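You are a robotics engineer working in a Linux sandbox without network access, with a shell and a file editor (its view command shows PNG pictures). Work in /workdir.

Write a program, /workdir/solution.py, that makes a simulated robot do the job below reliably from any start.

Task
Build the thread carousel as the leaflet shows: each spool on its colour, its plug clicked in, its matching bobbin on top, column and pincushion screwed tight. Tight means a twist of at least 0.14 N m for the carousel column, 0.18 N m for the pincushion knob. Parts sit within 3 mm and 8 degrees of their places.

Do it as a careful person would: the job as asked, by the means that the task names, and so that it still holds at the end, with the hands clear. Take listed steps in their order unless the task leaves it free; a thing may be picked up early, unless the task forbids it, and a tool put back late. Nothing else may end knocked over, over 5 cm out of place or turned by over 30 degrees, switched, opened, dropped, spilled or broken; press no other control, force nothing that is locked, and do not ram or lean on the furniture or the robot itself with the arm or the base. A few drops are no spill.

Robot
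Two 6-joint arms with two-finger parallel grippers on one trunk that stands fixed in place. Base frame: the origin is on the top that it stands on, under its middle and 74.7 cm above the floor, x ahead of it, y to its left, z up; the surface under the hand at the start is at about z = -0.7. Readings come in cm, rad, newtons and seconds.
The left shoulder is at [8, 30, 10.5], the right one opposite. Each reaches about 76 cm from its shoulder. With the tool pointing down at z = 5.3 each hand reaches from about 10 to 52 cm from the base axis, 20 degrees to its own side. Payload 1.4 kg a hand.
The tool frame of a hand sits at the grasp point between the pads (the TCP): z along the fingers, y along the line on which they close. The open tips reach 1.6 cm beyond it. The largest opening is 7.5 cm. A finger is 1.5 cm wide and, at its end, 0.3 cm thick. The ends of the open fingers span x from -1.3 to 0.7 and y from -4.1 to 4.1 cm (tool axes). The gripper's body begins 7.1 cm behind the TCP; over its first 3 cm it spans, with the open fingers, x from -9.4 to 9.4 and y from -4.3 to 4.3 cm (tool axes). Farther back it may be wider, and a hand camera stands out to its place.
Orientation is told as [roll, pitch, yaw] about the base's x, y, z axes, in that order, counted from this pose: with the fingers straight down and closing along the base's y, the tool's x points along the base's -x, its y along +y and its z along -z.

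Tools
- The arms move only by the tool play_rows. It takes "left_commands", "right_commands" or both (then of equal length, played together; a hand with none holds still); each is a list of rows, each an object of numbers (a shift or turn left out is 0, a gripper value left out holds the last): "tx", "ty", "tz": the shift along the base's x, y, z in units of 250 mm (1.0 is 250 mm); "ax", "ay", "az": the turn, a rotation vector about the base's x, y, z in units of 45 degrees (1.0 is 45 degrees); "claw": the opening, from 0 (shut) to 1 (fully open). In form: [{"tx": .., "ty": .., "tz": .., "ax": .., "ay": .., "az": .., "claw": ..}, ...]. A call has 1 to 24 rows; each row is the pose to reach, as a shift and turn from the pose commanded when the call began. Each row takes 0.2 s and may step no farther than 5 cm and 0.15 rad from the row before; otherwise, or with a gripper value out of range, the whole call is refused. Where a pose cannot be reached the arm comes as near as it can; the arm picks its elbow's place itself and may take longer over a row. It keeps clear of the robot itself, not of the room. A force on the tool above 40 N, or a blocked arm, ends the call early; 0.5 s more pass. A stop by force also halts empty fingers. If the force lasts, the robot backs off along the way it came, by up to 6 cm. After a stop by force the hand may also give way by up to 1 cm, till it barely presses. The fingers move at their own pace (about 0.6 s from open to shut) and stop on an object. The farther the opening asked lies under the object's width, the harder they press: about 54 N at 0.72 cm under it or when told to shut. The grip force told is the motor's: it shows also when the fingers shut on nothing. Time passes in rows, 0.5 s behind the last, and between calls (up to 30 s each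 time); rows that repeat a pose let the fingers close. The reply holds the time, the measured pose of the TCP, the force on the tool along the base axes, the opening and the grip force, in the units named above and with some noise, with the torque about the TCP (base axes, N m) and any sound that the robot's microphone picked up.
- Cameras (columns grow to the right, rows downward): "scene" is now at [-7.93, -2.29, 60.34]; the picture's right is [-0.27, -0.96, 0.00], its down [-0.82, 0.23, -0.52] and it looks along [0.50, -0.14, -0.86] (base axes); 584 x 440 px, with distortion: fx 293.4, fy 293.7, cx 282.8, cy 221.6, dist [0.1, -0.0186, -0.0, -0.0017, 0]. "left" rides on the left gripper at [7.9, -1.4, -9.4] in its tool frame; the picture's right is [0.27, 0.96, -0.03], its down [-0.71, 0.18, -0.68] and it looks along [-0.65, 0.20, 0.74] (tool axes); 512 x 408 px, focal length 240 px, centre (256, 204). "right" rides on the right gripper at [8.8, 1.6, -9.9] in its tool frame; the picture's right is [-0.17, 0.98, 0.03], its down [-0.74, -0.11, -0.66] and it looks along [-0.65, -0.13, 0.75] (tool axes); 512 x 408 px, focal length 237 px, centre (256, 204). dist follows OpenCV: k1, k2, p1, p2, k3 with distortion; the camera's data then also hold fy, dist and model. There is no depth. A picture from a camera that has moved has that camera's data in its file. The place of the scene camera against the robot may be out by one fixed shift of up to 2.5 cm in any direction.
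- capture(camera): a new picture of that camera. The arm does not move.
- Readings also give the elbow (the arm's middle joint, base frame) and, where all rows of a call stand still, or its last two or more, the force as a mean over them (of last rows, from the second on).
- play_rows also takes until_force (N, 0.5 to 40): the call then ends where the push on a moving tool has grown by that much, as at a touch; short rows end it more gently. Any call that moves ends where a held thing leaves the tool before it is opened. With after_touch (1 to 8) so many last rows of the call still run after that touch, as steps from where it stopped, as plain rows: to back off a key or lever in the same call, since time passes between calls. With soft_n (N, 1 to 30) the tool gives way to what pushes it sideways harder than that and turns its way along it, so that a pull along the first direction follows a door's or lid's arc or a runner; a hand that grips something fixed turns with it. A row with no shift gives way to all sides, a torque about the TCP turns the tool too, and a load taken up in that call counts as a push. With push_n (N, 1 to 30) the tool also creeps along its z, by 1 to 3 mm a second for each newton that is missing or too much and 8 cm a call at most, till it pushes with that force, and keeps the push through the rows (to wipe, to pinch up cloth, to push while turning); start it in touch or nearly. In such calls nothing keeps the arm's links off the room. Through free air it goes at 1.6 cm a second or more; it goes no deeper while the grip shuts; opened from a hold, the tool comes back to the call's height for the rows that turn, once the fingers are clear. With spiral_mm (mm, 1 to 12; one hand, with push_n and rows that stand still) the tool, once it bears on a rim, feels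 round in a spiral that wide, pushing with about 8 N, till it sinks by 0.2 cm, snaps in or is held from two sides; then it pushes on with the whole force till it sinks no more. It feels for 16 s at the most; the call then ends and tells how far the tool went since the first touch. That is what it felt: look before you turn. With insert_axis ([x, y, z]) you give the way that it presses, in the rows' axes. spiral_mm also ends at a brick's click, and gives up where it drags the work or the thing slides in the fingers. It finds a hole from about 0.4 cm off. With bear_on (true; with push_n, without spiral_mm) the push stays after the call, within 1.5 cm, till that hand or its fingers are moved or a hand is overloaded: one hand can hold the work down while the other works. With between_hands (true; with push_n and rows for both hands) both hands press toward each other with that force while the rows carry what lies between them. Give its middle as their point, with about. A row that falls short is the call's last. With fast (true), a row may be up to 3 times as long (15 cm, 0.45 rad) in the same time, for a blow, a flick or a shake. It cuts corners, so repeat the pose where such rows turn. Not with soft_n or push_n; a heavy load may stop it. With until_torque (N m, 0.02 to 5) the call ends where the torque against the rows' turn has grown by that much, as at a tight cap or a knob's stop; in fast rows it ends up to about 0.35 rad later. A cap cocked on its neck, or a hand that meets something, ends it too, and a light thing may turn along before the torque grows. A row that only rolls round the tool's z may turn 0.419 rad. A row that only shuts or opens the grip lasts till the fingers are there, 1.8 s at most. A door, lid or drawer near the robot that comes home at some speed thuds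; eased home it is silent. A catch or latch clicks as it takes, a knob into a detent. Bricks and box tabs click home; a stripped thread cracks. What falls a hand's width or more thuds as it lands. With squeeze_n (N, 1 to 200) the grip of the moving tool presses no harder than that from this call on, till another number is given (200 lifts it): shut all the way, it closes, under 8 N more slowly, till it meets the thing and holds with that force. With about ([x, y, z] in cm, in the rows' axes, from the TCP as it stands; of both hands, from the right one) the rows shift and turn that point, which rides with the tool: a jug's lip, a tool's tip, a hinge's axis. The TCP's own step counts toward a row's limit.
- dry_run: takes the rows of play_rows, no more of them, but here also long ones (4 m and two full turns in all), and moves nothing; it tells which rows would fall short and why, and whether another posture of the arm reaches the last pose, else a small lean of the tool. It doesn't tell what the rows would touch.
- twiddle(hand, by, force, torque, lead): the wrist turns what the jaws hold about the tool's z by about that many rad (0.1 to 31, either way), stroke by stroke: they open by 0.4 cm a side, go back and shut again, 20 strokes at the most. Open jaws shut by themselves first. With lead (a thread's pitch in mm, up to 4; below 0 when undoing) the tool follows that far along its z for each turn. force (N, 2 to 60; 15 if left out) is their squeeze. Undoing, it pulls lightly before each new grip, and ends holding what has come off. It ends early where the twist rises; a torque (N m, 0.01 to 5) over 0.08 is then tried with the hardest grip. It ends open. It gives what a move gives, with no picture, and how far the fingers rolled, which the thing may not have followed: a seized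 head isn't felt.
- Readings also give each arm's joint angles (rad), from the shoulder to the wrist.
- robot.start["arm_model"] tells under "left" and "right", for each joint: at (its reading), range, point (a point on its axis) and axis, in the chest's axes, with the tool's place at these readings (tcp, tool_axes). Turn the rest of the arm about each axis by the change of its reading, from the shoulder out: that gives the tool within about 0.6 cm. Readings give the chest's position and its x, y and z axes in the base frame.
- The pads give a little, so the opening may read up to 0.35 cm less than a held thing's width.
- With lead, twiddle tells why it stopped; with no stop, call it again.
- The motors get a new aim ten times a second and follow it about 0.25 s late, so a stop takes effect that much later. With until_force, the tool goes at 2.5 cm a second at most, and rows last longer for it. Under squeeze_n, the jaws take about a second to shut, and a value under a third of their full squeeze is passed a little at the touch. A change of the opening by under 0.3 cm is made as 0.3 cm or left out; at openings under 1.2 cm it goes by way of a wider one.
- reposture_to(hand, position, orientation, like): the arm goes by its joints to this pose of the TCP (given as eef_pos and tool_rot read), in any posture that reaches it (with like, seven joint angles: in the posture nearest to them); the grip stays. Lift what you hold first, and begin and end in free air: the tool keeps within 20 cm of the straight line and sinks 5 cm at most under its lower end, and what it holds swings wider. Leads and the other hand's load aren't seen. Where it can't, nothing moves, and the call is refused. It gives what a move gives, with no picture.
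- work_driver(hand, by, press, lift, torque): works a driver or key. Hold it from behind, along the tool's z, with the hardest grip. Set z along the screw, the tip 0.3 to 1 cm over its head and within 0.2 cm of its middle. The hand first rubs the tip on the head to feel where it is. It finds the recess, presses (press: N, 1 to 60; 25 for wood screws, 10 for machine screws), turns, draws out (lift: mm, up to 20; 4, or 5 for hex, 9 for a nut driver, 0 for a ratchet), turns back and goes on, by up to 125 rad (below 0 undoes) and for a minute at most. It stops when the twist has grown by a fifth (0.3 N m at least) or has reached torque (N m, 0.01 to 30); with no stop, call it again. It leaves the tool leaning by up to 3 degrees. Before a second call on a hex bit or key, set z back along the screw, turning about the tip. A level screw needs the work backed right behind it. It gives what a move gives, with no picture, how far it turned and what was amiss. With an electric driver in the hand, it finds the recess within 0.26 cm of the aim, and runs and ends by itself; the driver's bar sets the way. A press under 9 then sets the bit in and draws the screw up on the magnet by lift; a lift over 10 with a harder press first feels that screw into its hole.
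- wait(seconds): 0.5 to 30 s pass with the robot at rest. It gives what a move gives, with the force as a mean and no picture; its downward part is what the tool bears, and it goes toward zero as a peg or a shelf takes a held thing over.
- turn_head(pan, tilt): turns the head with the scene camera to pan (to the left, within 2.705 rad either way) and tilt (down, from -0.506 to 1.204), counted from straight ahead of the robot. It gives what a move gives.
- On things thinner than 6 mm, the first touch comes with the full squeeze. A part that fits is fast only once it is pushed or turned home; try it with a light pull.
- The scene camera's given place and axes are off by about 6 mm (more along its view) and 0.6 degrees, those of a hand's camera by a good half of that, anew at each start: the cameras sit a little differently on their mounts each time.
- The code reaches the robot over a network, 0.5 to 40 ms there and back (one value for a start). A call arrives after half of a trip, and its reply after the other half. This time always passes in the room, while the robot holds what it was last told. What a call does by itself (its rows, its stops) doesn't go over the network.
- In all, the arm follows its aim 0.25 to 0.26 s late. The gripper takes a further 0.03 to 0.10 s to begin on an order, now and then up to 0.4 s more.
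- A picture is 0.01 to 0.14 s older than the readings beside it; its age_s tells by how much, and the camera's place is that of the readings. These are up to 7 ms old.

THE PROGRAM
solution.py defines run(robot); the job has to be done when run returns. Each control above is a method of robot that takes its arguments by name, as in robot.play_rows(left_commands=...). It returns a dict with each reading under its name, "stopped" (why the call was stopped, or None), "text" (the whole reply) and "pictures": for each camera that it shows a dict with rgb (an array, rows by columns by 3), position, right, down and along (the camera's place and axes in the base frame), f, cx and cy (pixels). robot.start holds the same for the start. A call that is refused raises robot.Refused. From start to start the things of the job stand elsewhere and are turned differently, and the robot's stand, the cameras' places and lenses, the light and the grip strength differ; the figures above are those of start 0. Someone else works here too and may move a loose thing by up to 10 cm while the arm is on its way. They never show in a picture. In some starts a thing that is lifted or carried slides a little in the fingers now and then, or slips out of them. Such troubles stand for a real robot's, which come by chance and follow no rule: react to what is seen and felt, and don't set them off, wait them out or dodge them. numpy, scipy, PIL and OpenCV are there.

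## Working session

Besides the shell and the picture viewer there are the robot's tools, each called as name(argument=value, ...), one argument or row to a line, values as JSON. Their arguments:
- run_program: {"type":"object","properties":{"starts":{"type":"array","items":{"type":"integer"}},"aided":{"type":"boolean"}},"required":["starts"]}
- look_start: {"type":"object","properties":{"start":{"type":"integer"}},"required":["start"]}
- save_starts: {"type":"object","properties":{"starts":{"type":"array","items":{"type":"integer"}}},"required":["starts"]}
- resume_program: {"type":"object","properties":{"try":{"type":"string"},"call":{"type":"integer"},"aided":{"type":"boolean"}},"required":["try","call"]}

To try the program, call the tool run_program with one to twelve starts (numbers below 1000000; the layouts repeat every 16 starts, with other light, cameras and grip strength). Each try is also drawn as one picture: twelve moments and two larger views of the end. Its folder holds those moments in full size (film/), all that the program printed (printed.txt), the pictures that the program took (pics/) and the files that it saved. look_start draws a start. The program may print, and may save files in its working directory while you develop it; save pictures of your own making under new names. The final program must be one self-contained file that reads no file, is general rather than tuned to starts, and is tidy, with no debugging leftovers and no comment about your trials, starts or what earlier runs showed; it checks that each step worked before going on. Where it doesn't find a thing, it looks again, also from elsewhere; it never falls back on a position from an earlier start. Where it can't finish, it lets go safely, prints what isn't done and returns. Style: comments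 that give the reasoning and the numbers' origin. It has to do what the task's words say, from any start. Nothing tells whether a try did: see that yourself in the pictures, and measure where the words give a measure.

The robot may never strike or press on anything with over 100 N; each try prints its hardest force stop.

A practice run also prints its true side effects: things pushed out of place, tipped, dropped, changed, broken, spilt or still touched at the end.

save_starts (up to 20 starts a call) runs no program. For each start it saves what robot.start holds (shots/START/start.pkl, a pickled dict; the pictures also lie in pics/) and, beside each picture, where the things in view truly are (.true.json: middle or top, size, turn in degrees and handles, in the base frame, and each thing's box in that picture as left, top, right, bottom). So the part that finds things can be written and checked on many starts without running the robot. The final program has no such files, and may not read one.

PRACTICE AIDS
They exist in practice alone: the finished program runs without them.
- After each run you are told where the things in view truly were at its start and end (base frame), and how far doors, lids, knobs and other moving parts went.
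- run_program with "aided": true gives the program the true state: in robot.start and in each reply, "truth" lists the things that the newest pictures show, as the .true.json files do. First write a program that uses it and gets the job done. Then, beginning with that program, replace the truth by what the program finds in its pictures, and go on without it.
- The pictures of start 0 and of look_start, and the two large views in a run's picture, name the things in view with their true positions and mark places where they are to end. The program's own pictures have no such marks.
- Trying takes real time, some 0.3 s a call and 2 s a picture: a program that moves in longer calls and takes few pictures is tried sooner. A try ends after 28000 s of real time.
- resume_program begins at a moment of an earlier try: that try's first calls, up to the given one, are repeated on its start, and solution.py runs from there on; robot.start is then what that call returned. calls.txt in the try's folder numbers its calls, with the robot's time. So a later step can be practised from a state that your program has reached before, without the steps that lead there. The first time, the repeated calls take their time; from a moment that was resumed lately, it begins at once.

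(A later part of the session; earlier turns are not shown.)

```bash
cd /workdir && grep -n -E "^(class |def |    def )" solution.py | sed -n 100,260p | awk -F: '{printf "%s:%s; ", $1, $2}' | sed 's/    def //g; s/(self[^;]*;/;/g' | head -c 4000
```

```text
771:shape; 779:limbs; 790:clearance; 817:load; 823:rows; 832:play; 851:paced; 862:aimed; 865:routes; 882:travel; 911:can_do; 920:rest; 924:park; 929:line; 939:dead_band; 944:track; 950:glide; 953:draw_up; 959:follow; 962:push; 967:drift; 972:twist; 977:shiver; 987:shake_down; 990:settle; 1003:sink; 1010:fingers; 1016:look; 1027:screen; 1037:view_of; 1050:calibrate; 1064:look_at; 1083:is_at; 1088:find_camera; 1111:class Rig; 1114:__init__; 1123:call; 1133:clicked; 1137:desk; 1141:fixtures; 1149:furniture; 1156:obstacles; 1163:on_mat; 1167:may_lie; 1175:mat_spots; 1180:find_leaflet; 1195:refine_leaflet; 1210:set_up; 1221:survey; 1231:calibrate; 1250:join; 1271:find_stand; 1294:def painted(colours, paint); 1300:def ends_misfit(view, pose); 1312:class Thing; 1313:__init__; 1321:__str__; 1324:leave; 1327:coloured; 1331:as_usual; 1334:resting; 1343:likeness; 1359:refit; 1371:match; 1388:class Bench; 1391:__init__; 1398:all; 1402:fitted; 1405:solids; 1408:room_at; 1411:overlap; 1416:unknown; 1428:covered; 1434:blobs; 1443:spots; 1466:find; 1477:find_pale; 1498:find_perched; 1521:find_all; 1530:follow; 1551:review; 1565:seat; 1570:follow_carousel; 1590:sighted; 1601:disc_paints; 1620:def upright(pose); 1624:def square(pose, across); 1630:def grounded(thing, pose); 1636:class Grip(Pose); 1639:__init__; 1644:def grip_of(thing, lean, height=None, low=False); 1658:def rough_grips(thing); 1674:class Grasp; 1677:__init__; 1680:hand; 1684:def hand_costs(arm, hands, gap, lift, spot, solids, watched=True); 1711:def grasps(arm, thing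, pose, grips, lift, solids); 1728:def best_pair(picks, places); 1735:def stopovers(rig, thing, start, takers, solids); 1755:def next_carry(rig, thing, goal=None, lift=0); 1764:at(pose, choices=(grips, grips), lift=3); 1788:def make_room(rig, thing); 1800:def look_over(rig, spot, distance, avoid=None, slant=0.0); 1810:def look_about(rig, spot, distance); 1818:def look_closely(rig, thing); 1836:def seek(rig, thing, views=()); 1868:def take_stock(rig, things, views=()); 1877:def hover(arm, pose, heights, gap=None); 1889:def look_round(arm); 1897:def pick(grasp); 1918:def see_grip(arm, view); 1932:def let_go(arm); 1938:def put_down(grasp, pose); 1952:def set_aside(arm); 1962:def recover(rig); 1988:class Slot; 1991:__init__; 1998:__str__; 2002:spool; 2007:height; 2011:vacate; 2016:takes; 2020:def leaflet_steps(paints); 2030:def see_carousel(arm); 2037:def measure(slot, view, highest=FAR); 2058:def confirm(slot, view, highest); 2072:def fit_on(grasp, slot); 2078:hand(height); 2081:offset(); 2084:lower(height); 2132:def press(rig, slot); 2170:def stroke_for(rig, thing); 2192:def screw(rig, slot); 2198:hand(yaw); 2201:yaw(); 2204:arc(start, end, step); 2207:tighten(); 2241:def fill(rig, slot); 2276:def inspect(rig, slots); 2285:def build(rig, slots); 2305:def run(robot); 
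```

```bash
cd /workdir && sed -n 2130,2323p solution.py; sed -n 1120,1136p solution.py; sed -n 970,977p solution.py
```

```text
def press(rig, slot):
    """Holds a plug by its pin and pushes it down until it clicks.

    The fingertips shut 4 mm above the collar: if they ride up over its edge, the plug tends to bind in the spool.
    """
    plug, solids, gap = slot.thing, rig.obstacles([slot.thing]), 2.2
    hands = [square(plug.pose, across) @ grip_of(plug, lean, height=3.3, low=True).inv
             for lean in (0, -10, -20, -30) for across in heading(np.arange(24) * 15 * DEG)]
    leans = np.array([norm(hand.axis[:2]) for hand in hands])
    options = []
    for arm in rig.arms:
        # The wrist's motors are weak, so the push has to pass close by their axes.
        levers = [norm(arm.chain.jacobian(q, arm.chain.tool(q)[0])[3:, 2]) for q in arm.postures(hands)]
        costs = hand_costs(arm, hands, gap, 2.5, plug.pose.p, solids) + 0.15 * np.array(levers) + 0.8 * leans
        options.append((costs.min(), arm, plug.pose.inv @ hands[costs.argmin()]))
    cost, arm, hold = min(options, key=lambda option: option[0])
    if cost == np.inf:
        raise NoWay(f'neither hand can press the {slot}')
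    hover(arm, plug.pose @ hold, (3.5, 2.5), gap)
    # Push fits take up to 25 N, and the joints' friction eats a fifth. Before any harder push, the pin is gripped anew.
    for most in (32, 37, 42):
        measure(slot, see_carousel(arm))
        arm.settle(plug.pose @ hold)
        arm.fingers(0, 200)
        start = arm.aimed
        for force in range(12, most + 1, 5):
            with contextlib.suppress(CutShort):  # the robot may take the click for the plug's leaving the fingers
                arm.push(start, force)
            if rig.clicked:
                break
        arm.push(start, 0)
        arm.fingers(gap)
        arm.glide(arm.pose.shifted(2.5 * EZ))
        if rig.clicked:
            break
    confirm(slot, see_carousel(arm), 0.3 if rig.clicked else 0.08)


def stroke_for(rig, thing):
    """The arm, grip and clockwise run of finger directions that turn a thing on the middle stud farthest at one go."""
    best, solids, yaws = (0, None), rig.obstacles([thing]), np.arange(72, 0, -1) * 5 * DEG
    for arm, lean in itertools.product(rig.arms, (0, -10, -20, -30, -40, -50)):
        grip = grip_of(thing, lean, height=8.45 if thing.kind == 'column' else None)
        hands = [square(thing.pose, across) @ grip.inv for across in heading(yaws)]
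        costs = hand_costs(arm, hands, PINCH[thing.kind][2], 0.3, thing.pose.p, solids, watched=False)
        first = costs.argmax()
        good = np.r_[np.roll(costs < 2.2, -first), False]
        ends = np.nonzero(~good)[0]
        k = np.diff(ends).argmax()
        run = yaws[first] - np.arange(ends[k] + 1, ends[k + 1] - 3) * 5 * DEG  # the last 15 degrees are for tightening
        worth = min(len(run), 36) + 0.3 * lean - 0.1 * norm(thing.pose.p - arm.foot)
        if len(run) > 10 and (best[1] is None or worth > best[0]):
            entry = square(thing.pose, heading(run.mean())).shifted(4 * EZ) @ grip.inv
            if arm.margin(arm.postures([entry]))[0] > 0.04:
                best = (worth, (arm, grip, run))
    if best[1] is None:
        raise NoWay(f'neither hand can turn the {thing}')
    return best[1]


def screw(rig, slot):
    """Turns the column or the knob down its stud, stroke by stroke, and tightens it."""
    thing, gap = slot.thing, PINCH[slot.kind][2]
    arm, grip, yaws = stroke_for(rig, thing)
    first, middle, last = yaws[0], yaws.mean(), yaws[-1]

    def hand(yaw):
        return square(thing.pose, heading(yaw)) @ grip.inv

    def yaw():
        return middle + wrap(np.arctan2(arm.pose.R[1, 1], arm.pose.R[0, 1]) - middle)

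    def arc(start, end, step):
        return [hand(angle) for angle in np.linspace(start, end, int(abs(end - start) / step) + 2)]

    def tighten():
        """Whether steps of 2 degrees with the hardest grip bring the twist up to twice what is asked."""
        start, twists = yaw(), []
        arm.fingers(0, 200)
        for step in range(1, 8):
            arm.follow([arm.pose, hand(start - 0.03 * step)])
            twists.append(arm.twist())
            if twists[-1] > 0.36 and step > 1:
                return True
        return np.mean(twists[-3:]) > 0.27  # the base turned along; that still is half as much again as is asked

    hover(arm, hand(middle), (4,), gap)
    measure(slot, see_carousel(arm))
    arm.settle(hand(middle))
    for stroke in range(int(2 * np.pi * (slot.height + 0.3) / PITCH / (first - last)) + 3):
        arm.follow(arc(yaw(), first, 0.3), fast=True)
        if stroke % 3 == 0:
            measure(slot, see_carousel(arm))
        arm.settle(hand(first))
        arm.fingers(0, 36 / thing.shape.radius)  # with a friction of 0.45, the pads then slip at about 0.3 N m
        with contextlib.suppress(CutShort):  # the stop at the seat
            arm.follow(arc(first, last, 0.13), until_torque=0.25)
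        rig.bench.seat(thing, slot.seat.shifted(max(slot.height - PITCH * (first - yaw()) / 2 / np.pi, 0) * EZ))
        tight = (yaw() > last + 0.035 or slot.height == 0) and tighten()
        arm.fingers(gap)
        if tight:
            break
    arm.follow(arc(yaw(), middle, 0.3), fast=True)
    arm.glide(hand(middle).shifted(4 * EZ), 0.8)
    confirm(slot, see_carousel(arm), 0.22)
    if not tight:
        raise Setback(f'the {thing} is not screwed home')


def fill(rig, slot):
    """Brings a part to its slot and fastens it there."""
    bench = rig.bench
    thing = slot.thing or min(filter(slot.takes, bench.things), key=lambda thing: (thing.setbacks, not thing.pose))
    take_stock(rig, [other for other in bench.things if other.last and other is not thing])
    try:
        for _ in range(6):
            if slot.thing:
                break
            if not thing.pose:
                seek(rig, thing)
            elif thing.kind == 'plug' or thing.last or not thing.as_usual(thing.pose):
                look_closely(rig, thing)
            goal = (bench.base.pose @ slot.seat).shifted(slot.short * EZ)
            take, place, stopover = next_carry(rig, thing, goal, slot.depth + 1.3 - slot.short) or make_room(rig, thing)
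            pick(take)
            if stopover:
                put_down(place, stopover)
            else:
                rig.sounds.clear()
                fit_on(place, slot)
        if not slot.thing:
            raise Setback(f'the {thing} gets no nearer to its place')
        if slot.kind == 'plug':
            press(rig, slot)
        elif slot.short:
            screw(rig, slot)
        else:
            confirm(slot, see_carousel(min(rig.arms, key=lambda arm: norm(arm.pose.p - thing.pose.p))), 0.25)
    except Setback:
        thing.setbacks += 1
        raise
    slot.done = True


def inspect(rig, slots):
    """Looks at the top finished part of each stack, which can only be right if those under it are."""
    view = look_over(rig, rig.bench.base.pose(6 * EZ), 24, slant=0.7)
    rig.bench.follow_carousel(view)
    for slot in slots:
        if slot.done and not any(other.done and other.under is slot for other in slots):
            view = confirm(slot, view, 0.35)


def build(rig, slots):
    """Works on the first slot that isn't done, with the hands drawn back and emptied after each setback."""
    setbacks, upset = collections.Counter(), False
    while slot := next((slot for slot in slots if not slot.done), None):
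        try:
            if upset:
                recover(rig)
                inspect(rig, slots)
            fill(rig, slot)
            upset, rig.failures = False, []
            if all(slot.done for slot in slots):
                inspect(rig, slots)
        except TROUBLES as setback:
            setbacks[slot], upset = setbacks[slot] + 1, True
            rig.failures, rig.attempt = rig.failures + [rig.attempt], (None, None)
            if setbacks[slot] == 12:
                raise
            print(f'Setback: {setback}.')


def run(robot):
    rig, slots = Rig(robot), leaflet_steps(THREADS)
    try:
        views = rig.set_up()
        rig.bench.find_all(views, rig.bench.things)
        views = take_stock(rig, rig.bench.things, views)
        if not rig.bench.base.pose:
            raise Setback('the base is not to be found')
        slots = leaflet_steps(rig.bench.disc_paints(views))
        build(rig, slots)
    except TROUBLES as setback:
        print(f'Stopped: {setback}.')
        with contextlib.suppress(TROUBLES):
            recover(rig)
    for arm in rig.arms:
        with contextlib.suppress(Setback):
            arm.park()
    undone = [str(slot) for slot in slots if not slot.done]
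    print(f'Not done: {", ".join(undone)}.' if undone else 'The carousel is built.')
        self.leaflet = None
        self.attempt, self.failures = (None, None), []  # arm and posture of the latest approach, and of those that went wrong

    def call(self, name, **arguments):
        try:
            reply = getattr(self.robot, name)(**arguments)
        except self.robot.Refused as refusal:
            raise Setback(f'the robot refused: {refusal}') from refusal
        self.state.update(reply)
        self.sounds += [str(reply[key]) for key in reply if 'sound' in key or 'heard' in key]
        return reply

    @property
    def clicked(self):
        return any('snap' in sound or 'click' in sound for sound in self.sounds)

    @property
        return unit(self.mount.R @ (shifts[:, 2] / STIFFNESS @ shifts) * [1, 1, 0])

    def twist(self):
        """The clockwise twist on what the hand grips (N m): the mean of the torque told and of what the roll joint's lag
        behind its aim amounts to. Both hold about 0.08 N m of the joint's own friction."""
        return (self.value('moment')[2] + STIFFNESS[5] * (self.aimed - self.posture)[5] / -self.pose.axis[2]) / 2 - 0.08

    def shiver(self, postures, first, last):
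```

```bash
cd /workdir && cat runs/054_start506/printed.txt; ls runs/054_start506/film; python3 - <<'E'
import glob,os,cv2,numpy as np
fs=sorted(glob.glob('runs/054_start506/pics/*.png'),key=lambda s:int(os.path.basename(s).split('_')[0]))
print(len(fs),[os.path.basename(f) for f in fs[18:42]])
ims=[]
for f in fs[18:42]:
    im=cv2.resize(cv2.imread(f),(256,200)); cv2.putText(im,os.path.basename(f)[:-4],(3,14),0,.45,(0,255,255),1); ims.append(im)
cv2.imwrite('tmp/slip506.png',np.vstack([np.hstack(ims[i:i+6]) for i in range(0,24,6)]))
E
cmp solution.py runs/054_start506/solution.py && echo "solution.py is the file that ran"
```

```text
Setback: the column slipped out of the fingers.
The carousel is built.
00_0s.png
01_41s.png
02_102s.png
03_165s.png
04_236s.png
05_371s.png
06_514s.png
07_746s.png
08_873s.png
09_1077s.png
10_1260s.png
11_1491s.png
166 ['068_right.png', '074_right.png', '082_right.png', '093_right.png', '099_right.png', '102_right.png', '122_right.png', '125_right.png', '129_right.png', '136_left.png', '141_left.png', '148_left.png', '160_left.png', '165_left.png', '170_left.png', '181_left.png', '183_left.png', '188_left.png', '199_right.png', '203_right.png', '226_right.png', '249_right.png', '268_right.png', '278_left.png']
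solution.py is the file that ran
```

View /workdir/tmp/slip506.png

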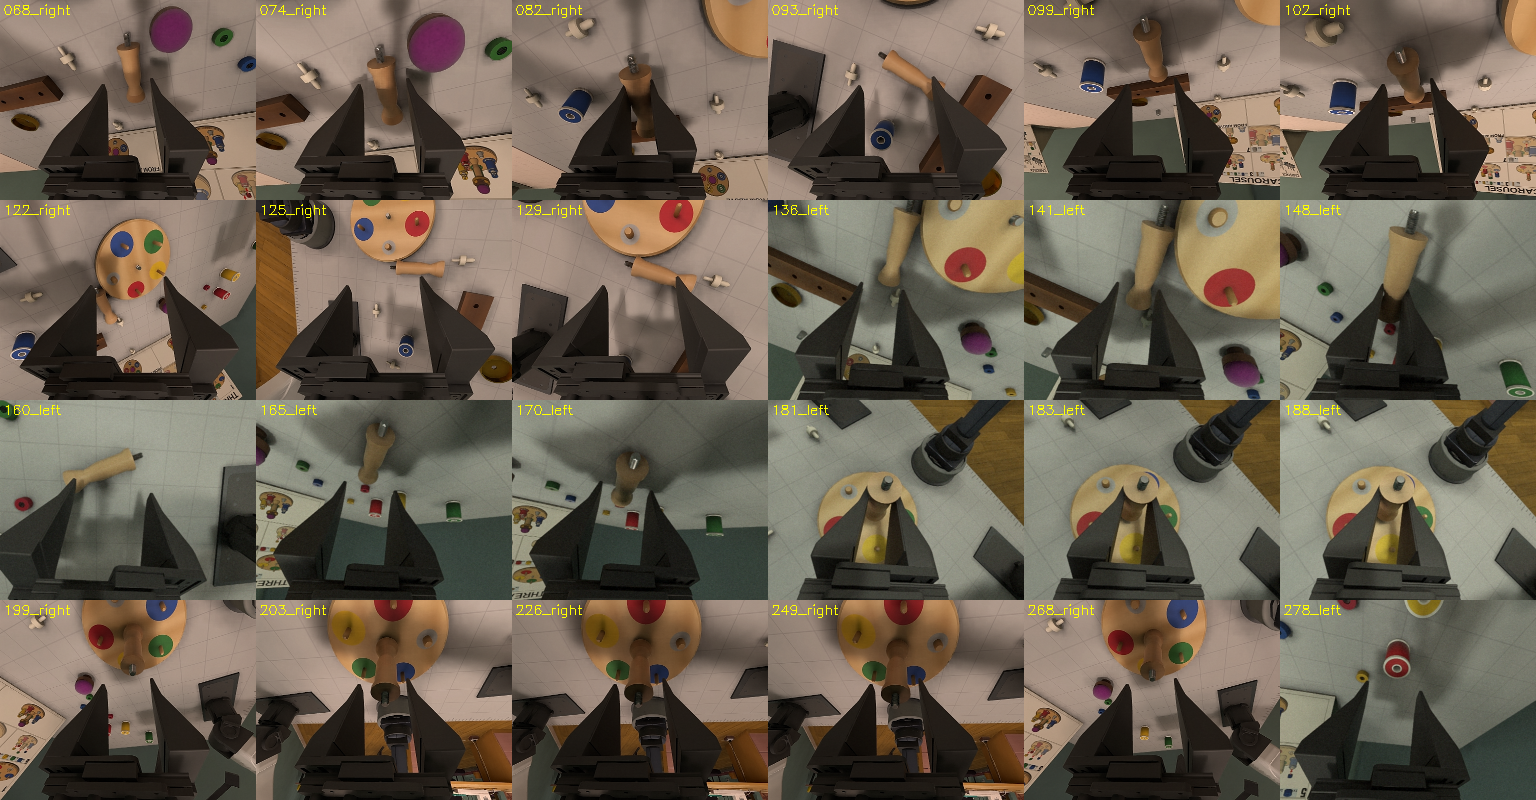

